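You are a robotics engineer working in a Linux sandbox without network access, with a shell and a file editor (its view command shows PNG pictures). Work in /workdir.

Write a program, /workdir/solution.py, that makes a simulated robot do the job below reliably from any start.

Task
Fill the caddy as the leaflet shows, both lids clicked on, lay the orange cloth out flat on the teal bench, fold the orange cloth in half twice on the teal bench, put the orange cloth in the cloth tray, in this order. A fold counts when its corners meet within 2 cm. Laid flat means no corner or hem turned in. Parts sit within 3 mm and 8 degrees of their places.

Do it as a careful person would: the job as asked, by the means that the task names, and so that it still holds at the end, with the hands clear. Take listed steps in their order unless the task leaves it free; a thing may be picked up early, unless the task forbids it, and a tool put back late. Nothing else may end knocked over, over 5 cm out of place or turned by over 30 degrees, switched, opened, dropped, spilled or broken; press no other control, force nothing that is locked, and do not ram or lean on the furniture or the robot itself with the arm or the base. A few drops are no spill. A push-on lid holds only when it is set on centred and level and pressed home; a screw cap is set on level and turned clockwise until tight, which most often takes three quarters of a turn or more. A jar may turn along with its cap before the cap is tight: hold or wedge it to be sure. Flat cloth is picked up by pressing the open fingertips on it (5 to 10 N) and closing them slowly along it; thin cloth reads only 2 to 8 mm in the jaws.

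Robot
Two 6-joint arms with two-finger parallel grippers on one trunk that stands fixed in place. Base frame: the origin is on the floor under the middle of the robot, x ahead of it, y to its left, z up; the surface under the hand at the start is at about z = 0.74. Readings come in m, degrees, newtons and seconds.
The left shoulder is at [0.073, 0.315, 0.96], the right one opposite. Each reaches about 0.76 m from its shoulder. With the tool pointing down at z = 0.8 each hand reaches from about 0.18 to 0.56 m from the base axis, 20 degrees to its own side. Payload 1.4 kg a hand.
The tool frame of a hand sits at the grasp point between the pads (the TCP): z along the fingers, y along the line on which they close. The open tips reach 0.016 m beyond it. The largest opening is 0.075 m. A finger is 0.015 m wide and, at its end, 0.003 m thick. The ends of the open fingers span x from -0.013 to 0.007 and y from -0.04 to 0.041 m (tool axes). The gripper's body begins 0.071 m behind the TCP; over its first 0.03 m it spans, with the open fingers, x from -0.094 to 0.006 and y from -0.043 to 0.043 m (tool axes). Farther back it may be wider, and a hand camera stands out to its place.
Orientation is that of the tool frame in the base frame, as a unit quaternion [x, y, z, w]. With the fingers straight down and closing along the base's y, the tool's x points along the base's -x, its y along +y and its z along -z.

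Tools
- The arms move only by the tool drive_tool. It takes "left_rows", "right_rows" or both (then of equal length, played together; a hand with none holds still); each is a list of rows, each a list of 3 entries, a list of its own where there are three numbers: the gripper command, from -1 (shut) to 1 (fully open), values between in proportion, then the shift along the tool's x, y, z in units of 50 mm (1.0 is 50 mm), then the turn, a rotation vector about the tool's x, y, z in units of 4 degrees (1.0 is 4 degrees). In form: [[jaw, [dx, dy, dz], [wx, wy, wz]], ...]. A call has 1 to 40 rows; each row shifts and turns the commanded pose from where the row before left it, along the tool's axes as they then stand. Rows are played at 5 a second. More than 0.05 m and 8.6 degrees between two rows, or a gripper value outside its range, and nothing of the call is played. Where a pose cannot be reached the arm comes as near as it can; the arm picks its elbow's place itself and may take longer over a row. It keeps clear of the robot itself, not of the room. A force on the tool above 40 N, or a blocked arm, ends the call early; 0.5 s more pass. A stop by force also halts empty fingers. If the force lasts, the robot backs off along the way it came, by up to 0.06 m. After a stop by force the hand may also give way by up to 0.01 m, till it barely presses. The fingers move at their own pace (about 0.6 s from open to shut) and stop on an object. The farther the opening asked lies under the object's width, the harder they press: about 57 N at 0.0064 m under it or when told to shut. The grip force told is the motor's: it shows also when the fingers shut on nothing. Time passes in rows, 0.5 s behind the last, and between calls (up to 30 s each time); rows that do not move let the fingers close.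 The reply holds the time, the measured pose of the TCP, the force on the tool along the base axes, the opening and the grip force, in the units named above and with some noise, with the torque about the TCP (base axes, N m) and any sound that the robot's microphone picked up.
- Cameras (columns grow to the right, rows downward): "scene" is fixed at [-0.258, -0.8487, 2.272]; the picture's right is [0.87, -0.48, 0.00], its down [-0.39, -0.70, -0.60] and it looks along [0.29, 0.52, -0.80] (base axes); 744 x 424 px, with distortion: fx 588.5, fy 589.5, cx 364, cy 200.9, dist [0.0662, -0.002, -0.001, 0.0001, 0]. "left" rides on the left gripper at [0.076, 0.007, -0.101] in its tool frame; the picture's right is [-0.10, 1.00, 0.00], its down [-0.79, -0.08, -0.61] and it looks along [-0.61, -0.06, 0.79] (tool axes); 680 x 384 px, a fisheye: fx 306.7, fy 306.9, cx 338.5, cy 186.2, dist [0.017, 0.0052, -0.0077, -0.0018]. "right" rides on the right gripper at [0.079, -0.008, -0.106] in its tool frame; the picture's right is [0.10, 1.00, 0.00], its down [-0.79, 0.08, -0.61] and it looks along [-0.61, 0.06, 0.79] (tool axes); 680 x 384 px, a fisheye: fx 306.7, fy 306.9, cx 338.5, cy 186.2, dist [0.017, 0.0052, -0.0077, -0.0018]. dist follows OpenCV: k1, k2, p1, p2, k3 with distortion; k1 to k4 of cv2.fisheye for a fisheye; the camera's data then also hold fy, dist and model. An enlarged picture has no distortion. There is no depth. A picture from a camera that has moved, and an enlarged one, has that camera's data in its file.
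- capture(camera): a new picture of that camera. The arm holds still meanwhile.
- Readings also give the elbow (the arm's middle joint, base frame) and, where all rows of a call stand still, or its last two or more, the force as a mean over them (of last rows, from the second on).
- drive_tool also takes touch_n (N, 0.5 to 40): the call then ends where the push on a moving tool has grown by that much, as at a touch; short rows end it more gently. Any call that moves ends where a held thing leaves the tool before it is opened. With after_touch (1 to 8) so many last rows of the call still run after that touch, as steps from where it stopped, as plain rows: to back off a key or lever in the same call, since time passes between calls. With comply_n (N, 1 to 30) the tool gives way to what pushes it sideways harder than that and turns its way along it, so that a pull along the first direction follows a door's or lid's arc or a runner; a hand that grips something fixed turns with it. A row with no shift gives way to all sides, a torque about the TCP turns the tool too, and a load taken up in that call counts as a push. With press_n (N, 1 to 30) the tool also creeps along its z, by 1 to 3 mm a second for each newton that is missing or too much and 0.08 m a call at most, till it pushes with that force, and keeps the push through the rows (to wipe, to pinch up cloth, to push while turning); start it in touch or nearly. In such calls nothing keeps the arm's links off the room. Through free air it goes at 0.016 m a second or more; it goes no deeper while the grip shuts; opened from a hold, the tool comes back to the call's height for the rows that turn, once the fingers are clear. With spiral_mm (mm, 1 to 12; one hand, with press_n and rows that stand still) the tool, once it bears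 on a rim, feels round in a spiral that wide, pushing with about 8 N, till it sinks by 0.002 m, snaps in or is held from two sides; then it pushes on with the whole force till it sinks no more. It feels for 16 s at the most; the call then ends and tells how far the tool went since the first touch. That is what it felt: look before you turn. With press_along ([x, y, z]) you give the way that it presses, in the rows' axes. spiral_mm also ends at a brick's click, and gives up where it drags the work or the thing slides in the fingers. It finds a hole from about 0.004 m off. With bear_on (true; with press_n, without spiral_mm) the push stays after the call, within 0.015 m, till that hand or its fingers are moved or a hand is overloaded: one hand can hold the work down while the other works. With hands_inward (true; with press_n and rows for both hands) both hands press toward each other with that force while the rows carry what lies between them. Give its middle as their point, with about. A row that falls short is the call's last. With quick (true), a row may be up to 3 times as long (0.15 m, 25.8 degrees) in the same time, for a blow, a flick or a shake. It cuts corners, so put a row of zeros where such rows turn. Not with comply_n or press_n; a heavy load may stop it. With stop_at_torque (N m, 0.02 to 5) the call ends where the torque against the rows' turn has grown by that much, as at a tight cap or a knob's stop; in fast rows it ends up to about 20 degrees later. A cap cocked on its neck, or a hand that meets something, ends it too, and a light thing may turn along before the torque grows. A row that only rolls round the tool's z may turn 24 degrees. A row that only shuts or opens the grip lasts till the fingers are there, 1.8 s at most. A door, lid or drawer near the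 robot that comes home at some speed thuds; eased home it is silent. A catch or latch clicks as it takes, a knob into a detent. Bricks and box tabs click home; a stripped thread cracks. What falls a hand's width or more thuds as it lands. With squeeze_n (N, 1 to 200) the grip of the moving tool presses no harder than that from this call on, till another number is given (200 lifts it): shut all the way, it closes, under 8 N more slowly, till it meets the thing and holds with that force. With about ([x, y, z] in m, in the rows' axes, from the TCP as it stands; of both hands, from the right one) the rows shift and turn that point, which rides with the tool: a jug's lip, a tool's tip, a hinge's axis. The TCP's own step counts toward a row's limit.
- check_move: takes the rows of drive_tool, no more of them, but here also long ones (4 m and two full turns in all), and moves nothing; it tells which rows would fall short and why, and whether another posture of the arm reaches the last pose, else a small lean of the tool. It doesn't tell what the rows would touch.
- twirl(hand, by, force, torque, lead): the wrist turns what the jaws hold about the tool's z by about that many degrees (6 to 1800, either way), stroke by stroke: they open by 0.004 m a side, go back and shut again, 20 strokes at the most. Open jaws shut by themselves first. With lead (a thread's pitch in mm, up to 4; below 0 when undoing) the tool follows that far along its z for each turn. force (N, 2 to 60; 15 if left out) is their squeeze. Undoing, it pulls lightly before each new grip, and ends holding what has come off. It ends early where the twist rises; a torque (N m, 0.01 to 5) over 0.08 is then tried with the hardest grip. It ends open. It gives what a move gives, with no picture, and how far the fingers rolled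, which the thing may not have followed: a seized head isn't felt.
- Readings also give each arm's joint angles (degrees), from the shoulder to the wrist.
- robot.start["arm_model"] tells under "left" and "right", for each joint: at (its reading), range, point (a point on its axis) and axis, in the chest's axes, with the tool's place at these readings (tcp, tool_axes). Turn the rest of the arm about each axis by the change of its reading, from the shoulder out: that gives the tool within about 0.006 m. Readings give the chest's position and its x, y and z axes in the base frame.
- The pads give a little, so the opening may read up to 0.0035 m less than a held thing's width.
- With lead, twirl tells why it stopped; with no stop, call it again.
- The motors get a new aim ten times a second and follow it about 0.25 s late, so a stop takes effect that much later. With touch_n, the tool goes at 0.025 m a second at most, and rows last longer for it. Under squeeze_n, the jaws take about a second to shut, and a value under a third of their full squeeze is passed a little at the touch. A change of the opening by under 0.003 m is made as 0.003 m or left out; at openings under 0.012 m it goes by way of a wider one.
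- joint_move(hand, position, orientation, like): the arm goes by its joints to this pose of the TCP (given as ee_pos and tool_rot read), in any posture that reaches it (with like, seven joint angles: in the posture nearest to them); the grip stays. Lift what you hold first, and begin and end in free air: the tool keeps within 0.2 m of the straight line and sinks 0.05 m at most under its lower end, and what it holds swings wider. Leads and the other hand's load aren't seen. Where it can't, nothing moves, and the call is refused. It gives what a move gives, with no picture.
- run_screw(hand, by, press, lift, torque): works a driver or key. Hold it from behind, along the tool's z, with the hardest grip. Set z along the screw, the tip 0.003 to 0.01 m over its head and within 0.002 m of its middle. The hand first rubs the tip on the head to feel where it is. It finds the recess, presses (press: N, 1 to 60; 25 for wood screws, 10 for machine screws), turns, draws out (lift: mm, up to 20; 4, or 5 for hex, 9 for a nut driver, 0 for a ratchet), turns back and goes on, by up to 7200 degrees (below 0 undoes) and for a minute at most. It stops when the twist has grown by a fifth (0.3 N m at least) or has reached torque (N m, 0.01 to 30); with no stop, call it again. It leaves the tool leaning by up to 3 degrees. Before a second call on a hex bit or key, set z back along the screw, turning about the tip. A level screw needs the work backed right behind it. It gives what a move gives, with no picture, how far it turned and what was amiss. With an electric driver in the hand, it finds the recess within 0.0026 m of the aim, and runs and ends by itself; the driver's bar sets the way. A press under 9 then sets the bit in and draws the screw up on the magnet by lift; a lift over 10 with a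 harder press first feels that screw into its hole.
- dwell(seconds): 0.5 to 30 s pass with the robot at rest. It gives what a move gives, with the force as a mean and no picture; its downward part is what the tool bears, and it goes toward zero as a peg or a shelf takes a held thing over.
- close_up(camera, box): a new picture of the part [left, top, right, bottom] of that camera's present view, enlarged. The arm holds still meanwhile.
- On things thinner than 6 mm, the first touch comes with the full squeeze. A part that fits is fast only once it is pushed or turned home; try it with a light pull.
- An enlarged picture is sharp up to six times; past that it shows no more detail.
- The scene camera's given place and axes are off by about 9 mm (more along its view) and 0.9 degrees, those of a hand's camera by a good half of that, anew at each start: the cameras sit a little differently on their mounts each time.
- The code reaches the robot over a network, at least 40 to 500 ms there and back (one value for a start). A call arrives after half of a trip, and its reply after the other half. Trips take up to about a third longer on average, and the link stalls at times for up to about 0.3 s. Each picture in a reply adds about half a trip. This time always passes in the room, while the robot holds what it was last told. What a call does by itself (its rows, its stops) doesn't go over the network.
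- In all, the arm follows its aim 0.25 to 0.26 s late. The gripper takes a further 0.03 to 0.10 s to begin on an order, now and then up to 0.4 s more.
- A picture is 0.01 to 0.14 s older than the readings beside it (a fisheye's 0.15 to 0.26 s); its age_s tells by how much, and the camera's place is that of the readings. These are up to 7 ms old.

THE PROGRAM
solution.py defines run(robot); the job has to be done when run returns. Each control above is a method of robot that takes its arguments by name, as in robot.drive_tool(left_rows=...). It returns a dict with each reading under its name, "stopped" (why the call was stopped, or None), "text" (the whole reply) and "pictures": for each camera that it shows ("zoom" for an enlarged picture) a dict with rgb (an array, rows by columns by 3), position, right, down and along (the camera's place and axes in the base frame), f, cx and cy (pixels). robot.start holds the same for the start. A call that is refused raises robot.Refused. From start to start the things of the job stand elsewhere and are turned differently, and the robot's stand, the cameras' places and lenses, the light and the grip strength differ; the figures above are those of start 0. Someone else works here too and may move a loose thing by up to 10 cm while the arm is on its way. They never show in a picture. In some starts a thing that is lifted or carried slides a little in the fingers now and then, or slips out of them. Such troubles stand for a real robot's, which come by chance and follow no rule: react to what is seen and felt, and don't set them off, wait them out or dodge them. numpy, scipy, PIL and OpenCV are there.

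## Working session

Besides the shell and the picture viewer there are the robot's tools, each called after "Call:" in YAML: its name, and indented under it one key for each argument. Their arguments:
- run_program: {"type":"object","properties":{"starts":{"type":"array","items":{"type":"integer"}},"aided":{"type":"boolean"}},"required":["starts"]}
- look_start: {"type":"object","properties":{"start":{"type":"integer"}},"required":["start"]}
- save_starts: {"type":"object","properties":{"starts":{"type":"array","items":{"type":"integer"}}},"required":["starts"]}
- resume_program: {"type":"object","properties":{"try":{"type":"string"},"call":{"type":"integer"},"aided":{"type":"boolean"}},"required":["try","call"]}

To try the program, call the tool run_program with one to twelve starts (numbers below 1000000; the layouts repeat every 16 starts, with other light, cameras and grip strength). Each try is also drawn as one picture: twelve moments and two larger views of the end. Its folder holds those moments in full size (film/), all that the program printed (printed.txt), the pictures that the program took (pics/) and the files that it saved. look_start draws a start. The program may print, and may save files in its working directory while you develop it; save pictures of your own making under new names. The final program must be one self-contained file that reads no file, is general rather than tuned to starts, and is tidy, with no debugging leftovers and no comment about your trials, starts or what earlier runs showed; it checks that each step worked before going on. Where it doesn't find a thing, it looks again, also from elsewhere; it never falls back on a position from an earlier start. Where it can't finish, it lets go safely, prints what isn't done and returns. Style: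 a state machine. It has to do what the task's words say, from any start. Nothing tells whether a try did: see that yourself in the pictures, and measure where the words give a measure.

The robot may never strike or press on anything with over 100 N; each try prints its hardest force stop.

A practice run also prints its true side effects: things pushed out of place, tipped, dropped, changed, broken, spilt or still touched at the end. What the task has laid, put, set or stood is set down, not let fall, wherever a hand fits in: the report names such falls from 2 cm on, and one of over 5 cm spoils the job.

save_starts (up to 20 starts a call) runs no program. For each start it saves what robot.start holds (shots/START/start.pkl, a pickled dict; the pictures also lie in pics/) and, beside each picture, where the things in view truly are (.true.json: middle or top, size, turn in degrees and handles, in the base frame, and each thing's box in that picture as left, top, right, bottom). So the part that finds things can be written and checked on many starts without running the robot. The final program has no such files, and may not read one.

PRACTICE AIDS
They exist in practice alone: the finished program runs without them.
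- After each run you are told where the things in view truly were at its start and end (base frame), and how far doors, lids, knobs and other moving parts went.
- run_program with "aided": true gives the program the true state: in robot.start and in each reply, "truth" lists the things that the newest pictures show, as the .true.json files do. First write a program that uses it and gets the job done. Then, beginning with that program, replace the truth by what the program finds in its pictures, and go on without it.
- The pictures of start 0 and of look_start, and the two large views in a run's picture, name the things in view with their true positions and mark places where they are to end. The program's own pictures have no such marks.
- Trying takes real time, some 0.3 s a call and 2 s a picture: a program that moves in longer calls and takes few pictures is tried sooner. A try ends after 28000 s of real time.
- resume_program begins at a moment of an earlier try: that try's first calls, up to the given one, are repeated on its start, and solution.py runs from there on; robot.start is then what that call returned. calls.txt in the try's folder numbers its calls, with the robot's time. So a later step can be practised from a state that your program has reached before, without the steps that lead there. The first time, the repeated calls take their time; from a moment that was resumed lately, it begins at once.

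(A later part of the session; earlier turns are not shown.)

```bash
cd /workdir/src && cat p4_hands.py p7_cloth.py
```

```text
# ------------------------------------------------------------ looking and going

CRUISE = 0.95
ARM_GAP = 0.012
VIEWS = ((0, 0, 0, 0.36), (-50, 10, 15, 0.30), (45, 25, -15, 0.33), (-20, 35, 0, 0.40), (25, -8, 20, 0.30),
         (-75, 0, -15, 0.33), (70, 5, 10, 0.32))
YAW_STEPS, LEAN_STEPS = (grid.ravel() for grid in np.meshgrid(np.arange(-120.0, 121, 6), np.arange(-60.0, 81, 4)))
SHELF = Plan((0.13, -0.25), (0.75, 0.8), 0.003)
Post = namedtuple("Post", "foot radius height")


class Hands(Motion):
    """Motion that is guided by the hand cameras."""

    def __init__(self, robot):
        super().__init__(robot)
        self.survey = Survey(self.arms.values())
        self.left, self.right = self.arms["left"], self.arms["right"]
        self.own = {self.left: "caddy", self.right: "tray"}
        self.posts, self.maps = {}, {}

    def look(self, arm, box=None, fixtures=(), search=False):
        """A posed picture; the named fixtures in it refine the calibration."""
        picture = self.survey.adopt(self.picture(arm.name, box), arm)
        picture.shows = [name for name in fixtures if self.survey.observe(picture, name, search)]
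        return picture

    @staticmethod
    def viewing(arm, target, rot, distance, down=17.0, aside=0.0):
        """The tool's pose from which a target shows at these angles from the fingers' direction."""
        sight = unit(vec(-np.tan(np.radians(down)), np.tan(np.radians(aside)), 1))
        return Pose(target - rot @ (sight * distance + arm.mount.p), rot)

    @staticmethod
    def bearing(arm, point):
        return heading(point - arm.chain.base)

    def gaps(self, points, ignore=()):
        """How far points are from the caddy, the leaflet and walls beyond it, the tray's rim and the standing parts."""
        x, y, z = np.moveaxis(to_local(self.survey.pose_of("caddy"), points), -1, 0)
        caddy, tray = FIXTURES["caddy"], FIXTURES["tray"]
        across = np.abs(to_local(self.survey.pose_of("tray"), points)[..., :2]).max(-1)
        gaps = {"caddy": np.maximum.reduce([np.abs(x) - caddy.half[0], np.abs(y) - caddy.half[1], z - caddy.height]),
                "leaflet": np.maximum.reduce([0.05 + 0.6 * z - 0.8 * x, -0.19 - y, z - 0.26]),
                "walls": np.minimum(0.29 - x, 0.37 - y),
                "tray": np.maximum(np.abs(across - tray.half[0] + 0.003) - 0.003, z - tray.height)}
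        for name, (foot, radius, height) in self.posts.items():
            gaps[name] = np.maximum(norm(points[..., :2] - foot[:2]) - radius, points[..., 2] - foot[2] - height)
        if self.maps:
            cells = tuple(np.moveaxis(np.clip(SHELF.index(points), 0, np.array(SHELF.xy.shape[:2]) - 1).astype(int), -1, 0))
            gaps["leaflet"] = np.maximum(gaps["leaflet"], self.maps["covered"][cells] - 0.3 * z - 0.005)
            gaps["cloth"] = np.maximum(self.maps["cloth"][cells] + 0.004, z - 0.055)
        return np.minimum.reduce([gap for name, gap in gaps.items() if name not in ignore])

    def clearance(self, arm, poses, opening, ignore=()):
        """How far a hand keeps from all things at each of several poses; only the fingers may touch the bench."""
        fingers, body = (carried(poses, points) for points in hand_points(opening))
        forearm = self.gaps(arm.balls(poses)[..., 5:, :]) - BALL_RADII[5:]
        return np.concatenate([self.gaps(fingers, ignore), self.gaps(body), body[..., 2] - BENCH_Z, forearm], -1).min(-1)

    def stances(self, wishes, opening, sag=0.0, gap=ARM_GAP):
        """The stances nearest to the wished ones that are in reach and clear of all things and of each other."""
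        options = []
        for arm, (tip, yaw, lean) in wishes.items():
            yaws, leans = yaw + YAW_STEPS, lean + LEAN_STEPS
            poses = tipped(tip, yaws, leans)
            costs = np.hypot(arm.strictness * YAW_STEPS, 1.3 * LEAN_STEPS)
            costs = 0.3 * costs if arm.laden else costs + 30 * (leans < -0.5)
            good = np.flatnonzero(arm.comfortable(poses, sag) & (leans > (-40 if arm.laden else -15)))
            clear = self.clearance(arm, picked(poses, good), arm.width if arm.laden else opening)
            if np.all(clear < 0):
                raise Trouble(f"the {arm.name} hand finds no room at {np.round(tip, 3)}")
            costs[good] = np.hypot(costs[good], 8000 * np.maximum(0.012 - clear, 0))
            good = good[clear >= 0]
            options.append((costs[good] ** 2, yaws[good], leans[good], arm.balls(picked(poses, good))))
        options += [(np.zeros(1), None, None, arm.balls(arm.pose)[None]) for arm in self.own if arm not in wishes]
        return {arm: Stance(wishes[arm].tip, yaws[i], leans[i])
                for arm, (_, yaws, leans, _), i in zip(wishes, options, self._pair(*options, gap))}

    @staticmethod
    def _pair(first, second, gap):
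        """The cheapest pair of two arms' options in which they keep clear of each other."""
        order = np.argsort(first[0][:, None] + second[0], axis=None)
        for start in range(0, min(len(order), 100000), 2000):
            i, j = np.divmod(order[start:start + 2000], len(second[0]))
            clear = np.flatnonzero(apart(first[3][i], second[3][j]) > gap)
            if len(clear):
                return i[clear[0]], j[clear[0]]
        raise Trouble("the hands would meet")

    def _course(self, ways, gap):
        """Joint readings along lists of wished stances, and the index of the wish that each is on its way to."""
        knots = {arm: np.array([vec(*stance) for stance in (arm.stance, *way)]) for arm, way in ways.items()}
        for way in knots.values():
            way[:, 3] = np.unwrap(way[:, 3], period=360)
        lengths = np.max([norm(np.diff(way, axis=0) * [1, 1, 1, 0.002, 0.002]) for way in knots.values()], 0)
        paths, legs, last = {arm: [] for arm in ways}, [], {arm: way[0] for arm, way in knots.items()}
        for i, length in enumerate(lengths):
            for part in np.linspace(0, 1, int(length / 0.04) + 2)[1:]:
                wishes = {arm: way[i] + (way[i + 1] - way[i]) * part for arm, way in knots.items()}
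                stay = 0.0 if (i, part) == (len(lengths) - 1, 1) else 0.3
                wishes = {arm: Stance(wish[:3], *(wish + (last[arm] - wish) * stay)[3:]) for arm, wish in wishes.items()}
                for arm, stance in self.stances(wishes, max(arm.jaw for arm in ways), gap=gap).items():
                    last[arm] = vec(*stance)
                    paths[arm].append(arm.solve(tipped(*stance)))
                legs.append(i)
        return paths, legs

    def sweep(self, ways, step=0.015, **options):
        """Take the fingertips through lists of wished stances, with more room if the robot finds the arms too near."""
        for gap in ARM_GAP + np.array([0.0, 0.015, 0.03]):
            paths, legs = self._course(ways, gap)
            if self.through(paths, step, **options):
                return
            if self.reply["stopped"]:
                break
            leg = legs[np.argmin(sum(norm(path - arm.q) for arm, path in paths.items()))]
            ways, step = {arm: way[leg:] for arm, way in ways.items()}, step * 0.7
        raise Trouble(f"a move was stopped: {self.reply['stopped'] or 'out of reach'}")

    def raised(self, arm, pose, height):
        """A reachable pose at least this high, over or else behind the given one."""
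        lifted = shifted(pose, UP * max(height - pose.p[2], 0))
        yaw = self.bearing(arm, pose.p)
        for back, lean in itertools.product((0, 0.03, 0.06, 0.1, 0.15), (0, 8, 16, 25)):
            goal = Pose(lifted.p - towards(yaw) * back, turn(towards(yaw - 90) * np.radians(lean)) @ pose.R)
            if arm.reaches(goal):
                return goal
        raise Trouble(f"the {arm.name} hand has no room above {np.round(pose.p, 3)}")

    def swing(self, goals, step, detour=True, **options):
        """Turn each joint evenly, both arms together or one first, so that they keep clear of each other."""
        ways = {arm: np.linspace(arm.q, arm.joints_for(goals[arm]) if arm in goals else arm.q, 11) for arm in self.own}
        left, right = (arm.balls(stacked([arm.true_pose(q, arm.errors) for q in way])) for arm, way in ways.items())
        gaps, even = apart(left[:, None], right), np.arange(11)
        early, late = np.minimum(np.arange(21), 10), np.maximum(np.arange(21) - 10, 0)
        timing = max(((even, even), (early, late), (late, early)), key=lambda t: min(gaps[t][1:-1].min(), 2 * ARM_GAP))
        if detour and gaps[timing].min() < min(gaps[0, 0], ARM_GAP) - 0.008 and not any(arm.laden for arm in ways):
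            homes = {arm: self.home(arm) for arm in self.own}
            return self.swing(homes, step, False) and self.swing(goals, step, False, **options)
        return self.through({arm: ways[arm][steps[1:]] for arm, steps in zip(ways, timing) if arm in goals}, step,
                            **options)

    def travel(self, goals, height=CRUISE, **options):
        """Go up, across and down to the goals."""
        overs = {arm: self.raised(arm, goal, height) for arm, goal in goals.items()}
        low = any(goal.p[2] < height for goal in goals.values())
        for pace in (0.025, 0.015, 0.01):
            ups = {arm: self.raised(arm, arm.pose, height) for arm in goals if arm.pose.p[2] < height - 0.02}
            if ((not ups or self.straight(ups, pace)) and self.swing(overs, 1.6 * pace, **({} if low else options))
                    and (not low or self.straight(goals, pace, **options))):
                return
            if self.reply["stopped"]:
                break
        raise Trouble(f"a move was stopped: {self.reply['stopped'] or 'out of reach'}")

    @staticmethod
    def home(arm):
        """A pose on the hand's own side, high over the bench's front edge."""
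        yaw = np.sign(arm.chain.base[1]) * 25
        return Pose(vec(arm.chain.base[:2], 1.0) + towards(yaw) * 0.24, pointing(yaw))

    def park(self, *arms):
        self.travel({arm: self.home(arm) for arm in arms}, jaws=OPEN)

    def find_fixtures(self):
        """Look about until each hand has seen its own fingers and, roughly, the fixture on its side."""
        blind, places = set(self.own), {}
        for aside, out, yaw in ((0, 0.22, 0), (0.1, 0.22, 25), (-0.1, 0.22, -25), (0, 0.3, 0), (0.1, 0.27, -40),
                                (-0.1, 0.27, 40), (0, 0.18, 50), (0, 0.18, -50)):
            arms = [arm for arm in self.own if arm in blind or arm not in places]
            if not arms:
                break
            self.travel({arm: Pose(vec(arm.chain.base[:2] + [out, aside], 1.0), pointing(yaw, 8)) for arm in arms},
                        jaws=OPEN, rest=1)
            for arm in arms:
                picture = self.look(arm)
                if arm in blind and self.survey.observe_fingers(picture):
                    blind.remove(arm)
                place = self.survey.match(picture, self.own[arm])
                if place is not None:
                    places[arm] = vec(place[:2], BENCH_Z)
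        if len(places) < len(self.own):
            raise Trouble("the caddy or the tray was not found")
        return places

    def fixture_view(self, arm, target, swing, lean, roll, distance):
        tray, yaw = self.own[arm] == "tray", self.bearing(arm, target) + swing * np.sign(arm.chain.base[1])
        for more, farther, down in itertools.product((0, 10, 20), (0, 0.04, -0.03), (19, 25)):
            rot = turn(towards(yaw) * np.radians(roll)) @ pointing(yaw, lean + more)
            goal = self.viewing(arm, target, rot, distance + farther + 0.04 * tray, down + 6 * tray)
            if goal.p[2] > 0.9 and arm.comfortable(goal):
                return goal
        return None

    def calibrate(self):
        """Look at the fixtures from many sides, which tells how the arms truly stand."""
        places, seen = self.find_fixtures(), dict.fromkeys(self.own, 0)
        for view in VIEWS * 2:
            goals = {arm: self.fixture_view(arm, places[arm], *view) for arm in self.own if seen[arm] < 6}
            goals = {arm: goal for arm, goal in goals.items() if goal is not None}
            if goals:
                self.travel(goals, 0.9, rest=1)
            for arm in goals:
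                if self.look(arm, fixtures=[self.own[arm]], search=True).shows:
                    places[arm] = self.survey.pose_of(self.own[arm]).p
                    seen[arm] += 1
        if min(seen.values()) < 3:
            raise Trouble("the caddy or the tray was not seen clearly")
        for arm, other in ((self.left, self.right), (self.right, self.left)):
            self.park(other)
            self.look_across(arm, self.own[other])
        self.park(self.right)

    def look_across(self, arm, name):
        """Look at the other hand's fixture, which ties the two arms' calibrations together."""
        target, side = self.survey.pose_of(name).p, np.sign(arm.chain.base[1])
        for spot in ((0.33, 0.02 * side), (0.42, 0.08 * side), (0.25, 0.0)):
            yaw = heading(target - vec(spot, 0))
            goal = Pose(vec(spot, 1.02), pointing(yaw, 25))
            if arm.comfortable(goal):
                self.travel({arm: goal}, rest=1)
                if self.look(arm, fixtures=[name], search=True).shows:
                    return


# --------------------------------------------------------------------- cloth

CLOTH = 0.305
ZONE = Plan((0.13, -0.65), (0.8, 0.5), 0.002)
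LONG_LAY = ((0.347, 0.31), (0.317, 0.28), (0.062, 0.045), (0.027, 0.033), (0.0, 0.025))
SHORT_LAY = ((0.24, 0.175), (0.21, 0.14), (0.15, 0.115), (0.035, 0.025), (0.0, 0.012))


class Shape:
    """The cloth's outline from above. Its tips and sides count from the near left corner and the near side."""

    def __init__(self, outline):
        self.outline = on_bench(outline)
        self.area = cv2.contourArea(np.float32(outline))
        quads = on_bench(list(itertools.combinations(cv2.convexHull(np.float32(outline))[:, 0].astype(float), 4)))
        tips = quads[cross(quads[:, 2] - quads[:, 0], quads[:, 3] - quads[:, 1])[:, 2].argmax()]
        self.tips = np.roll(tips, -np.argmin((tips + np.roll(tips, -1, 0))[:, 0]), 0)
        lines = []
        for i, (a, b) in enumerate(zip(self.tips, np.roll(self.tips, -1, 0))):
            length, out = norm(b - a), cross(unit(b - a), UP)
            part, bulge = (self.outline - a) @ (b - a) / length ** 2, (self.outline - a) @ out
            middle = (np.abs(part - 0.5) < 0.33) & (bulge > -0.04)
            if middle.sum() < 5:
                raise Trouble("the cloth's outline is not clear")
            slope, offset = np.polyfit(part[middle], bulge[middle], 1)
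            lines.append((a + out * offset, b - a + out * slope))
        self.corners = np.array([a + u * cross(b - a, v)[2] / cross(u, v)[2]
                                 for (a, u), (b, v) in zip(lines, lines[-1:] + lines)])
        self.middles = (self.corners + np.roll(self.corners, -1, 0)) / 2
        self.lengths = norm(self.corners - np.roll(self.corners, -1, 0))
        self.centre = self.corners.mean(0)
        self.spans = ((self.outline - self.centre) @ unit(self.corners - self.centre).T).max(0)

    def within(self, tip, depth):
        """A point that far inside a tip."""
        return tip + unit(self.outline[norm(self.outline - tip) < 0.04].mean(0) - tip) * depth

    def unevenness(self):
        """By what share the outline falls short of the whole square."""
        return max(1 - self.spans.min() / self.spans.max(), 1 - self.lengths.min() / self.lengths.max(),
                   1.01 - self.area / CLOTH ** 2)

    def corner(self, way):
        """The index of the corner that lies farthest along a direction."""
        return int(np.argmax(self.corners @ way))


class Cloth:
    """Spreads, folds and stows the cloth."""

    def __init__(self, hands):
        self.hands = hands
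        self.both = self.left, self.right = hands.left, hands.right

    @property
    def tray(self):
        return self.hands.survey.pose_of("tray")

    @property
    def site(self):
        """The middle of the free stretch of bench between tray and caddy."""
        return vec(np.clip(self.tray.p[0] + 0.01, 0.39, 0.43), self.tray.p[1] + 0.305, BENCH_Z)

    def _viewpoint(self, arm, target, alone):
        side, other = np.sign(arm.chain.base[1]), self.both[arm is self.left]
        for lean, distance, yaw in itertools.product((5, 10, 15, 20, 25, 30, 40), (0.44, 0.40), (55, 70, 40, 20, 0)):
            goal = self.hands.viewing(arm, target, pointing(-side * yaw, lean), distance, down=24)
            balls = arm.balls(goal)
            room = apart(balls, other.balls(other.pose)) - 0.03 if alone else (balls[:, 1] - target[1]) * side - BALL_RADII
            if arm.comfortable(goal) and np.all(room > 0):
                return goal
        raise Trouble("there is no view of the cloth")

    @staticmethod
    def _outline(plan, pictures, z=BENCH_Z + 0.002):
        """The largest patch that some picture shows orange and none shows as bench or tray."""
        orange, teal, blue = (np.max([plan.view(picture, picture.colour(name), z) for picture in pictures], 0) > 0.5
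                              for name in ("orange", "teal", "blue"))
        outlines = cv2.findContours(np.uint8(orange & ~teal & ~blue), cv2.RETR_EXTERNAL, cv2.CHAIN_APPROX_NONE)[0]
        outline = max(outlines, key=cv2.contourArea, default=None)
        if outline is None or cv2.contourArea(outline) * plan.cell ** 2 < 0.02 ** 2:
            raise Trouble("the cloth was not found")
        return plan.place(outline[:, 0, ::-1])

    def see(self, target, arms=None):
        """The cloth's shape, from pictures with the fingers open and shut."""
        hands, arms = self.hands, arms or self.both
        hands.travel({arm: self._viewpoint(arm, target, len(arms) == 1) for arm in arms}, 0.88, jaws=OPEN, rest=1)
        pictures = [hands.look(arm) for arm in arms]
        hands.grip(arms, 0.0)
        return Shape(self._outline(ZONE, pictures + [hands.look(arm) for arm in arms]))

    def spot_corner(self, arm, near, outward):
        """The tip of a corner close by, and the direction into the cloth from it."""
        plan = Plan(near[:2] - 0.07, near[:2] + 0.07, 0.001)
        outline = on_bench(self._outline(plan, [self.hands.look(arm)]))
        tip = outline[np.argsort(outline @ outward)[-3:]].mean(0)
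        if norm(tip - near) > 0.045:
            raise Trouble("the cloth's corner is not where it should be")
        return tip, unit(outline[norm(outline - tip) < 0.03].mean(0) - tip)

    def approach(self, spots, opening):
        """Bring the fingertips close over (point, yaw); a hand that holds the cloth leans out of the way."""
        hands = self.hands
        wishes = {arm: Stance(point + UP * 0.001, yaw, 0) for arm, (point, yaw) in spots.items()}
        holders = {arm: arm.stance for arm in self.both if arm.laden and arm not in spots}
        if holders:
            aside = hands.stances({**wishes, **holders}, opening, 0.03, ARM_GAP + 0.008)
            hands.sweep({arm: [aside[arm]] for arm in holders})
        stances = hands.stances(wishes, opening, sag=0.03)
        overs = hands.stances({arm: stance._replace(tip=tipped(*stance).p - tipped(*stance).R[:, 2] * 0.05)
                               for arm, stance in stances.items()}, opening)
        hands.travel({arm: tipped(*stance) for arm, stance in overs.items()}, 0.82 if holders else 0.86,
                     jaws=opening, rest=1)
        return stances

    def touch_down(self, stances, force):
        hands, goals = self.hands, {arm: tipped(*stance) for arm, stance in stances.items()}
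        hovers = {arm: shifted(goal, UP * 0.012) for arm, goal in goals.items()}
        hands.straight(hovers, 0.012, rest=1)
        hands.settle(hovers, 0.0015, 2)
        hands.straight(goals, 0.004)
        hands.push({arm: -force * UP for arm in stances})

    def pinch(self, stances, force=6, drift=np.zeros(3)):
        """Press the open fingertips on the cloth and close them along it."""
        hands, rows = self.hands, int(max(arm.jaw for arm in stances) / 0.005) + 1
        self.touch_down(stances, force)
        for _ in range(5):
            if hands.grip(stances, 0.0, rows, drift) and hands.grip(stances, 0.0, 2):
                break
            loose = [arm for arm in stances if arm.name in (hands.reply["stopped"] or "")]
            rows, drift = 4, np.zeros(3)
            if loose:
                hands.push({arm: -force * UP for arm in loose})
        self.check_hold(stances)

    @staticmethod
    def check_hold(arms):
        if any(not 0.0008 < arm.width < 0.02 for arm in arms):
            raise Trouble("the cloth is not in the fingers")

    def rise(self, arms, height=0.07):
        self.hands.sweep({arm: [arm.stance._replace(tip=arm.stance.tip + UP * height)] for arm in arms})

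    def release(self, arms, opening=0.04):
        self.hands.grip(arms, opening, 4)
        self.rise(arms)

    def line(self):
        """The middle, the heading and the length of the line from the right fingertips to the left."""
        left, right = (arm.stance.tip for arm in self.both)
        return (left + right) / 2, heading(left - right), norm(left - right)

    def swing(self, stops, length, step=0.015):
        """Carry the line between the hands through stops: (its middle, its heading, the two hands' yaws)."""
        self.hands.sweep({arm: [Stance(middle + towards(way) * length * side, yaws[i], 0) for middle, way, yaws in stops]
                          for i, (arm, side) in enumerate(zip(self.both, (0.5, -0.5)))}, step, rest=1)
        self.check_hold(self.both)

    def hoist(self, top, way, yaws, length):
        """Lift the cloth off the bench, then turn it in the air."""
        middle, first, _ = self.line()
        held, spin = np.array([arm.stance.yaw for arm in self.both]), np.degrees(wrapped(np.radians(way - first)))
        aloft = vec((middle + top)[:2] / 2, top[2] - 0.25 * (top[2] - BENCH_Z))
        self.swing([(middle + UP * 0.05, first, held), (aloft, first, held)]
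                   + [(top, first + spin * part, held + (yaws - held) * part) for part in (1 / 3, 2 / 3, 1)], length, 0.02)

    def spread(self, shape, side):
        """Take up one side by its corners, stretch it, and lay the cloth down by dragging it towards the robot."""
        ends = shape.tips[[side, (side + 1) % 4]]
        spin = np.degrees(wrapped(np.radians(90 - heading(ends[0] - ends[1]))))
        self.pinch(self.approach({arm: (shape.within(end, 0.018), yaw - spin / 2)
                                  for arm, end, yaw in zip(self.both, ends, (-45, 45))}, 0.05))
        yaws = np.clip([arm.stance.yaw + spin for arm in self.both], -100, 100)
        top, easy, length = self.site + UP * 0.32, np.array([-30.0, 30.0]), self.line()[2]
        self.hoist(top, 90, easy, length)
        while length < CLOTH - 0.028 and length - self.line()[2] < 0.01:
            length = min(length + 0.024, CLOTH - 0.028)
            self.swing([(top, 90, easy)], length, 0.02)
        self.swing([(self.site + vec(back - 0.137, 0, height), 90, easy if height > 0.1 else yaws)
                    for back, height in LONG_LAY], self.line()[2])
        self.release(self.both)

    def drag(self, shape, away):
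        """Press on the far or the near corners and pull them along and apart: what is turned under behind unrolls."""
        hands, leading, trailing = self.hands, *([[3, 2], [0, 1]][::1 if away else -1])
        spots = [shape.within(tip, 0.022) for tip in shape.tips[leading]]
        veer = 2 * (shape.spans[trailing] - 0.5 * shape.spans[leading]) @ [1, -1]
        middle = vec(0.63 if away else 0.285, self.site[1] + np.clip(veer, -0.02, 0.0 if away else 0.04), BENCH_Z)
        half = min(norm(spots[0] - spots[1]) + 0.04, CLOTH - 0.022) / 2
        stances = self.approach({arm: (spot, hands.bearing(arm, spot)) for arm, spot in zip(self.both, spots)}, 0.0)
        self.touch_down(stances, 3)
        hands.sweep({arm: [stances[arm]._replace(tip=middle + vec(0, side, 0.001), lean=0)]
                     for arm, side in zip(self.both, (half, -half))}, 0.012, press=3, rest=1)
        self.rise(self.both, 0.05)
        return middle + vec(-0.135 if away else 0.135, 0, 0)

    def strip_place(self):
        """The middle and the heading of the once folded cloth; askew, so that both hands fit at its near end."""
        return vec(0.46, np.clip(0, self.tray.p[1] + 0.27, self.tray.p[1] + 0.28 + 0.07 * (self.tray.p[0] > 0.41)), BENCH_Z), 28.0

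    def fold_once(self, shape):
        """Hang the cloth from the ends of its middle line and lay it down double. The right hand keeps its hold."""
        ends = shape.middles[[3, 1]]
        ends += unit(ends[::-1] - ends) * [[0.015], [0.012]]
        self.pinch(self.approach({arm: (end, heading(ends[0] - ends[1])) for arm, end in zip(self.both, ends)}, 0.05))
        centre, way = self.strip_place()
        stops = [(centre + towards(way + 90) * (back - CLOTH / 4) + UP * height, way, np.array([way, way]))
                 for back, height in SHORT_LAY]
        length = self.line()[2] + 0.003
        self.hoist(*stops[0], length)
        self.swing(stops[1:], length, 0.012)
        self.release([self.left])
        return centre, way

    def fold_twice(self, strip, way):
        """Carry the near end over to the far one. The hands turn as the end does, so that it comes to lie flat."""
        hands, left, right = self.hands, self.left, self.right
        near, far = (strip.corners[strip.corner(towards(way + angle))] for angle in (135, 45))
        way = heading(far - near)
        along, across = towards(way), towards(way + 90)
        left.strictness = 5
        stance = self.approach({left: (near + towards(way - 45) * 0.016, way - 45)}, 0.06)[left]
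        tip, inward = self.spot_corner(left, near, towards(way + 135))
        self.pinch({left: stance._replace(tip=tip + inward * 0.016 + UP * 0.001)})
        left.strictness = right.strictness = 2
        starts, width = on_bench([arm.stance.tip for arm in self.both]), self.line()[2]

        def arc(corner, *stops):
            ends = corner - across * [[0.002], [0.002 + width]] - along * [[0.043], [0.028]]
            hands.sweep({arm: [Stance(start + (end - start) * part + UP * height, way + first + spin * turned, 0)
                               for part, height, turned in stops]
                         for arm, start, end, first, spin in zip(self.both, starts, ends, (-45, 0), (-90, -130))},
                        0.01, rest=1)
            self.check_hold(self.both)

        far = far - along * 0.09
        arc(far, (0, 0.04, 0.2), (0, 0.13, 0.6), (0.25, 0.11, 0.8), (0.7, 0.045, 1))
        far = self.spot_corner(left, far, towards(way + 45))[0]
        arc(far, (1, 0.014, 1))
        self.release(self.both)
        return far, way

    def smooth(self, corner, way, inside):
        """Sweep the fingertips outward just over the top layers, which turns a curled corner flat."""
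        hands, along = self.hands, towards(way)
        start = corner - along * 0.065 - towards(way + 90) * inside + UP * 0.009
        stance = hands.stances({self.left: Stance(start, way - 90, 0)}, 0.0)[self.left]
        goal = {self.left: tipped(*stance)}
        hands.travel({self.left: shifted(tipped(*stance), UP * 0.03)}, 0.82, jaws=0.0)
        hands.straight(goal, 0.008, rest=1)
        hands.settle(goal, 0.001, 2)
        hands.sweep({self.left: [stance._replace(tip=start + along * ahead + UP * height)
                                 for ahead, height in ((0.08, 0), (0.09, 0.03))]}, 0.008)

    def stow(self, packet, way):
        """Take the packet by its last crease, which wraps all layers, and draw it over the rim into the tray."""
        hands, right = self.hands, self.right
        side = int(np.argmax(packet.middles @ towards(way + 180)))
        first = heading(cross(packet.corners[(side + 1) % 4] - packet.corners[side], UP)) % 360
        last = 270 + np.degrees(wrapped(4 * turn_of(self.tray.R)[2]) / 4)
        spot = packet.middles[side] - towards(first) * 0.008
        hands.park(self.left)
        right.strictness = 4
        self.pinch(self.approach({right: (spot, first - 270)}, 0.044), 5, -towards(first) * 0.022)
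        right.strictness = 1
        end = self.tray.p + towards(last) * 0.062
        stops = [(spot + UP * 0.015, first)] + [(end - towards(last) * back + UP * height, last) for back, height in (
            (0.24, 0.03), (0.2, 0.045), (0.1, 0.045), (0.02, 0.025), (0, 0.016))]
        hands.sweep({right: [Stance(tip, course - 270, 0) for tip, course in stops]}, 0.012, rest=1)
        self.check_hold([right])
        self.release([right], 0.03)
```

Call:
run_program:
  starts: [1,3,5,7,10,11,13,14]
  aided: true

```text
start 1: the program ran to its end; ended at 344 s after 228 calls; force stops 0; side effects: none; picture: runs/071_start1/film.png
truly, at the start (base frame, m): blue pump dispenser middle [0.416, 0.452, 0.777], turned 177.0 degrees; white swab tube middle [0.296, 0.358, 0.779], turned -49.0 degrees; yellow cleaner dropper middle [0.304, 0.156, 0.785], turned 48.0 degrees; red dust blower middle [0.551, 0.014, 0.79], turned 11.0 degrees; steel dispenser lid middle [0.439, 0.17, 0.747], turned -7.0 degrees; green tube lid middle [0.417, 0.09, 0.747], turned 67.0 degrees; orange cloth middle [0.488, -0.067, 0.758], its own corners [[0.516, -0.044, 0.741], [0.54, -0.117, 0.741], [0.363, -0.075, 0.741], [0.423, 0.065, 0.742]], 31% lying open; teal bench top [0.54, 0.0, 0.74], turned -90.0 degrees; cloth tray top [0.435, -0.4, 0.744], turned -90.0 degrees; cleaning caddy middle [0.535, 0.26, 0.753], turned -90.0 degrees
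truly, at the end (base frame, m): blue pump dispenser middle [0.539, 0.325, 0.782], turned 127.0 degrees; white swab tube middle [0.539, 0.276, 0.784], turned -129.0 degrees; yellow cleaner dropper middle [0.54, 0.236, 0.79], turned 13.0 degrees; red dust blower middle [0.539, 0.192, 0.795], turned -39.0 degrees; steel dispenser lid middle [0.539, 0.325, 0.821], turned -13.0 degrees; green tube lid middle [0.539, 0.276, 0.825], turned 76.0 degrees; orange cloth middle [0.488, -0.067, 0.758], its own corners [[0.516, -0.044, 0.741], [0.54, -0.117, 0.741], [0.363, -0.075, 0.741], [0.423, 0.065, 0.742]], 31% lying open; teal bench top [0.54, 0.0, 0.74], turned -90.0 degrees; cloth tray top [0.435, -0.4, 0.744], turned -90.0 degrees; cleaning caddy middle [0.535, 0.26, 0.753], turned -90.0 degrees; leaflet middle [0.719, 0.352, 0.873], turned -90.0 degrees; cloth tray middle [0.435, -0.4, 0.752], turned -90.0 degrees

start 3: the program ran to its end; ended at 432 s after 291 calls; force stops 0; side effects: none; picture: runs/071_start3/film.png
truly, at the start (base frame, m): blue pump dispenser middle [0.459, 0.192, 0.777], turned -39.0 degrees; white swab tube middle [0.457, 0.419, 0.779], turned -93.0 degrees; yellow cleaner dropper middle [0.38, 0.205, 0.785], turned 100.0 degrees; red dust blower middle [0.35, 0.496, 0.79], turned -162.0 degrees; steel dispenser lid middle [0.316, 0.15, 0.747], turned -175.0 degrees; green tube lid middle [0.361, 0.384, 0.747], turned -82.0 degrees; orange cloth middle [0.509, 0.019, 0.757], its own corners [[0.547, 0.072, 0.741], [0.597, 0.004, 0.74], [0.432, -0.038, 0.741], [0.386, 0.119, 0.743]], 33% lying open; teal bench top [0.54, 0.1, 0.74], turned -90.0 degrees; cloth tray top [0.435, -0.3, 0.744], turned -90.0 degrees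; cleaning caddy middle [0.535, 0.36, 0.753], turned -90.0 degrees; cloth tray middle [0.435, -0.3, 0.752], turned -90.0 degrees
truly, at the end (base frame, m): blue pump dispenser middle [0.54, 0.423, 0.782], turned -50.0 degrees; white swab tube middle [0.54, 0.376, 0.784], turned -163.0 degrees; yellow cleaner dropper middle [0.54, 0.336, 0.79], turned 55.0 degrees; red dust blower middle [0.533, 0.302, 0.784], turned 40.0 degrees; steel dispenser lid middle [0.54, 0.423, 0.821], turned -165.0 degrees; green tube lid middle [0.54, 0.376, 0.825], turned -147.0 degrees; orange cloth middle [0.509, 0.019, 0.757], its own corners [[0.547, 0.072, 0.741], [0.597, 0.004, 0.74], [0.432, -0.038, 0.741], [0.386, 0.119, 0.743]], 33% lying open; teal bench top [0.54, 0.1, 0.74], turned -90.0 degrees; cloth tray top [0.435, -0.3, 0.744], turned -90.0 degrees; cleaning caddy middle [0.535, 0.36, 0.753], turned -90.0 degrees; leaflet middle [0.714, 0.444, 0.873], turned -87.0 degrees; cloth tray middle [0.435, -0.3, 0.752], turned -90.0 degrees

start 5: the program ran to its end; ended at 542 s after 332 calls; force stops 0; side effects: cc blower is still touched; picture: runs/071_start5/film.png
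truly, at the start (base frame, m): blue pump dispenser middle [0.544, 0.119, 0.777], turned 45.0 degrees; white swab tube middle [0.347, 0.195, 0.779], turned -102.0 degrees; yellow cleaner dropper middle [0.405, 0.437, 0.785], turned 56.0 degrees; red dust blower middle [0.414, 0.531, 0.79], turned 111.0 degrees; steel dispenser lid middle [0.29, 0.25, 0.747], turned 168.0 degrees; green tube lid middle [0.53, 0.195, 0.747], turned -175.0 degrees; orange cloth middle [0.479, -0.048, 0.754], its own corners [[0.51, -0.014, 0.741], [0.559, -0.058, 0.74], [0.375, -0.083, 0.741], [0.394, 0.066, 0.741]], 35% lying open; teal bench top [0.54, 0.1, 0.74], turned -90.0 degrees; cloth tray top [0.435, -0.3, 0.744], turned -90.0 degrees; cleaning caddy middle [0.535, 0.36, 0.753], turned -90.0 degrees; cloth tray middle [0.435, -0.3, 0.752], turned -90.0 degrees
truly, at the end (base frame, m): blue pump dispenser middle [0.538, 0.433, 0.782], turned 40.0 degrees; white swab tube middle [0.539, 0.384, 0.784], turned -147.0 degrees; yellow cleaner dropper middle [0.539, 0.344, 0.79], turned -19.0 degrees; red dust blower middle [0.534, 0.309, 0.827], turned 28.0 degrees; steel dispenser lid middle [0.538, 0.433, 0.821], turned -177.0 degrees; green tube lid middle [0.539, 0.384, 0.825], turned 150.0 degrees; orange cloth middle [0.479, -0.048, 0.754], its own corners [[0.51, -0.014, 0.741], [0.559, -0.058, 0.74], [0.375, -0.083, 0.741], [0.394, 0.066, 0.741]], 35% lying open; teal bench top [0.54, 0.1, 0.74], turned -90.0 degrees; cloth tray top [0.435, -0.3, 0.744], turned -90.0 degrees; cleaning caddy middle [0.536, 0.368, 0.753], turned -89.0 degrees; leaflet middle [0.705, 0.437, 0.873], turned -84.0 degrees; cloth tray middle [0.435, -0.3, 0.752], turned -90.0 degrees
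EXC Trouble('the blower did not go home')

start 7: the program ran to its end; ended at 417 s after 250 calls; force stops 0; side effects: none; picture: runs/071_start7/film.png
truly, at the start (base frame, m): blue pump dispenser middle [0.286, 0.225, 0.777], turned -29.0 degrees; white swab tube middle [0.463, 0.388, 0.779], turned 82.0 degrees; yellow cleaner dropper middle [0.316, 0.483, 0.785], turned -133.0 degrees; red dust blower middle [0.408, 0.314, 0.79], turned -13.0 degrees; steel dispenser lid middle [0.52, 0.656, 0.747], turned 60.0 degrees; green tube lid middle [0.48, 0.232, 0.747], turned 158.0 degrees; orange cloth middle [0.464, 0.045, 0.755], its own corners [[0.491, 0.09, 0.741], [0.543, 0.033, 0.741], [0.398, -0.021, 0.741], [0.34, 0.099, 0.741]], 34% lying open; teal bench top [0.54, 0.2, 0.74], turned -90.0 degrees; cloth tray top [0.435, -0.2, 0.744], turned -90.0 degrees; cloth tray middle [0.435, -0.2, 0.752], turned -90.0 degrees
truly, at the end (base frame, m): blue pump dispenser middle [0.538, 0.524, 0.782], turned 6.0 degrees; white swab tube middle [0.539, 0.476, 0.784], turned -18.0 degrees; yellow cleaner dropper middle [0.538, 0.436, 0.79], turned 121.0 degrees; red dust blower middle [0.538, 0.392, 0.795], turned -78.0 degrees; steel dispenser lid middle [0.538, 0.524, 0.821], turned 1.0 degrees; green tube lid middle [0.539, 0.476, 0.825], turned 123.0 degrees; orange cloth middle [0.464, 0.045, 0.755], its own corners [[0.491, 0.09, 0.741], [0.543, 0.033, 0.741], [0.398, -0.021, 0.741], [0.34, 0.099, 0.741]], 34% lying open; teal bench top [0.54, 0.2, 0.74], turned -90.0 degrees; cloth tray top [0.435, -0.2, 0.744], turned -90.0 degrees; cleaning caddy middle [0.535, 0.46, 0.753], turned -90.0 degrees; leaflet middle [0.697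, 0.604, 0.873], turned -88.0 degrees; cloth tray middle [0.435, -0.2, 0.752], turned -90.0 degrees

start 10: the program ran to its end; ended at 379 s after 239 calls; force stops 0; side effects: none; picture: runs/071_start10/film.png
truly, at the start (base frame, m): blue pump dispenser middle [0.429, 0.368, 0.777], turned 2.0 degrees; white swab tube middle [0.282, 0.086, 0.779], turned -37.0 degrees; yellow cleaner dropper middle [0.544, 0.446, 0.785], turned -54.0 degrees; red dust blower middle [0.478, 0.061, 0.79], turned -172.0 degrees; steel dispenser lid middle [0.312, 0.393, 0.747], turned 20.0 degrees; green tube lid middle [0.397, 0.09, 0.747], turned -76.0 degrees; orange cloth middle [0.515, -0.117, 0.756], its own corners [[0.534, -0.076, 0.741], [0.592, -0.135, 0.74], [0.421, -0.195, 0.741], [0.396, -0.031, 0.742]], 30% lying open; teal bench top [0.54, 0.0, 0.74], turned -90.0 degrees; cloth tray top [0.435, -0.4, 0.744], turned -90.0 degrees; cleaning caddy middle [0.535, 0.26, 0.753], turned -90.0 degrees; leaflet middle [0.727, 0.286, 0.873], turned -89.0 degrees; cloth tray middle [0.435, -0.4, 0.752], turned -90.0 degrees
truly, at the end (base frame, m): blue pump dispenser middle [0.538, 0.323, 0.782], turned -33.0 degrees; white swab tube middle [0.539, 0.276, 0.784], turned -52.0 degrees; yellow cleaner dropper middle [0.539, 0.236, 0.79], turned -145.0 degrees; red dust blower middle [0.539, 0.193, 0.795], turned 153.0 degrees; steel dispenser lid middle [0.538, 0.323, 0.821], turned -25.0 degrees; green tube lid middle [0.539, 0.276, 0.825], turned -106.0 degrees; orange cloth middle [0.515, -0.117, 0.756], its own corners [[0.534, -0.076, 0.741], [0.592, -0.135, 0.74], [0.421, -0.195, 0.741], [0.396, -0.031, 0.742]], 30% lying open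; teal bench top [0.54, 0.0, 0.74], turned -90.0 degrees; cloth tray top [0.435, -0.4, 0.744], turned -90.0 degrees; cleaning caddy middle [0.535, 0.26, 0.753], turned -90.0 degrees; leaflet middle [0.727, 0.286, 0.873], turned -89.0 degrees; cloth tray middle [0.435, -0.4, 0.752], turned -90.0 degrees

start 11: the program ran to its end; ended at 510 s after 306 calls; force stops 0; side effects: none; picture: runs/071_start11/film.png
truly, at the start (base frame, m): blue pump dispenser middle [0.545, 0.06, 0.777], turned -75.0 degrees; white swab tube middle [0.31, 0.456, 0.779], turned 114.0 degrees; yellow cleaner dropper middle [0.439, 0.453, 0.785], turned -34.0 degrees; red dust blower middle [0.353, 0.261, 0.79], turned 157.0 degrees; steel dispenser lid middle [0.6, 0.155, 0.747], turned -128.0 degrees; green tube lid middle [0.42, 0.24, 0.747], turned -173.0 degrees; orange cloth middle [0.456, -0.045, 0.758], its own corners [[0.481, -0.027, 0.743], [0.493, -0.098, 0.741], [0.345, -0.031, 0.741], [0.421, 0.104, 0.742]], 32% lying open; teal bench top [0.54, 0.05, 0.74], turned -90.0 degrees; cloth tray top [0.435, -0.35, 0.744], turned -90.0 degrees; cleaning caddy middle [0.535, 0.31, 0.753], turned -90.0 degrees; cloth tray middle [0.435, -0.35, 0.752], turned -90.0 degrees; leaflet middle [0.707, 0.424, 0.873], turned -87.0 degrees
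truly, at the end (base frame, m): blue pump dispenser middle [0.538, 0.375, 0.782], turned -75.0 degrees; white swab tube middle [0.54, 0.327, 0.784], turned 24.0 degrees; yellow cleaner dropper middle [0.539, 0.286, 0.79], turned -110.0 degrees; red dust blower middle [0.56, 0.215, 0.788], turned 91.0 degrees; steel dispenser lid middle [0.538, 0.375, 0.821], turned -159.0 degrees; green tube lid middle [0.54, 0.327, 0.825], turned 117.0 degrees; orange cloth middle [0.456, -0.045, 0.758], its own corners [[0.481, -0.027, 0.743], [0.493, -0.098, 0.741], [0.345, -0.031, 0.741], [0.421, 0.104, 0.742]], 32% lying open; teal bench top [0.54, 0.05, 0.74], turned -90.0 degrees; cloth tray top [0.435, -0.35, 0.744], turned -90.0 degrees; cleaning caddy middle [0.535, 0.31, 0.753], turned -90.0 degrees; leaflet middle [0.707, 0.424, 0.873], turned -87.0 degrees; cloth tray middle [0.435, -0.35, 0.752], turned -90.0 degrees

start 13: the program ran to its end; ended at 234 s after 132 calls; force stops 0; side effects: none; picture: runs/071_start13/film.png
truly, at the start (base frame, m): blue pump dispenser middle [0.263, 0.338, 0.777], turned -93.0 degrees; white swab tube middle [0.331, 0.197, 0.779], turned 113.0 degrees; yellow cleaner dropper middle [0.427, 0.521, 0.785], turned 60.0 degrees; red dust blower middle [0.327, 0.395, 0.79], turned 13.0 degrees; steel dispenser lid middle [0.269, 0.251, 0.747], turned 61.0 degrees; green tube lid middle [0.214, 0.118, 0.747], turned -151.0 degrees; orange cloth middle [0.417, 0.025, 0.759], its own corners [[0.458, 0.048, 0.741], [0.475, -0.031, 0.741], [0.311, 0.048, 0.741], [0.368, 0.17, 0.742]], 31% lying open; teal bench top [0.44, 0.1, 0.74], turned -90.0 degrees; cloth tray top [0.335, -0.3, 0.744], turned -90.0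 degrees; cleaning caddy middle [0.435, 0.36, 0.753], turned -90.0 degrees; cloth tray middle [0.335, -0.3, 0.752], turned -90.0 degrees; leaflet middle [0.605, 0.484, 0.873], turned -91.0 degrees
truly, at the end (base frame, m): blue pump dispenser middle [0.438, 0.424, 0.782], turned -168.0 degrees; white swab tube middle [0.439, 0.377, 0.784], turned 79.0 degrees; yellow cleaner dropper middle [0.427, 0.521, 0.785], turned 60.0 degrees; red dust blower middle [0.327, 0.395, 0.79], turned 13.0 degrees; steel dispenser lid middle [0.438, 0.424, 0.821], turned 86.0 degrees; green tube lid middle [0.214, 0.118, 0.747], turned -151.0 degrees; orange cloth middle [0.417, 0.025, 0.759], its own corners [[0.458, 0.048, 0.741], [0.475, -0.031, 0.741], [0.311, 0.048, 0.741], [0.368, 0.17, 0.742]], 31% lying open; teal bench top [0.44, 0.1, 0.74], turned -90.0 degrees; cloth tray top [0.335, -0.3, 0.744], turned -90.0 degrees; cloth tray middle [0.335, -0.3, 0.752], turned -90.0 degrees; cleaning caddy middle [0.435, 0.36, 0.753], turned -90.0 degrees
EXC Trouble("a move was stopped: stopped in row 6 (left hand): the arm was blocked (arm near the robot's body); the commanded pose is now the measured one

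start 14: the program ran to its end; ended at 473 s after 305 calls; force stops 0; side effects: none; picture: runs/071_start14/film.png
truly, at the start (base frame, m): blue pump dispenser middle [0.307, 0.104, 0.777], turned -91.0 degrees; white swab tube middle [0.379, 0.205, 0.779], turned 90.0 degrees; yellow cleaner dropper middle [0.391, 0.309, 0.785], turned -110.0 degrees; red dust blower middle [0.54, 0.205, 0.79], turned -93.0 degrees; steel dispenser lid middle [0.349, 0.377, 0.747], turned 105.0 degrees; green tube lid middle [0.326, 0.322, 0.747], turned 30.0 degrees; orange cloth middle [0.497, -0.021, 0.757], its own corners [[0.519, 0.03, 0.741], [0.576, -0.033, 0.74], [0.404, -0.067, 0.741], [0.369, 0.066, 0.743]], 32% lying open; teal bench top [0.54, 0.1, 0.74], turned -90.0 degrees; cloth tray top [0.435, -0.3, 0.744], turned -90.0 degrees; cleaning caddy middle [0.535, 0.36, 0.753], turned -90.0 degrees; cloth tray middle [0.435, -0.3, 0.752], turned -90.0 degrees
truly, at the end (base frame, m): blue pump dispenser middle [0.538, 0.424, 0.782], turned -76.0 degrees; white swab tube middle [0.539, 0.375, 0.784], turned 45.0 degrees; yellow cleaner dropper middle [0.539, 0.336, 0.79], turned -173.0 degrees; red dust blower middle [0.544, 0.276, 0.786], turned -144.0 degrees; steel dispenser lid middle [0.538, 0.424, 0.821], turned 58.0 degrees; green tube lid middle [0.539, 0.375, 0.825], turned 10.0 degrees; orange cloth middle [0.497, -0.021, 0.757], its own corners [[0.519, 0.03, 0.741], [0.576, -0.033, 0.74], [0.404, -0.067, 0.741], [0.369, 0.066, 0.743]], 32% lying open; teal bench top [0.54, 0.1, 0.74], turned -90.0 degrees; cloth tray top [0.435, -0.3, 0.744], turned -90.0 degrees; cleaning caddy middle [0.535, 0.36, 0.753], turned -90.0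 degrees; leaflet middle [0.72, 0.489, 0.873], turned -90.0 degrees; cloth tray middle [0.435, -0.3, 0.752], turned -90.0 degrees
```

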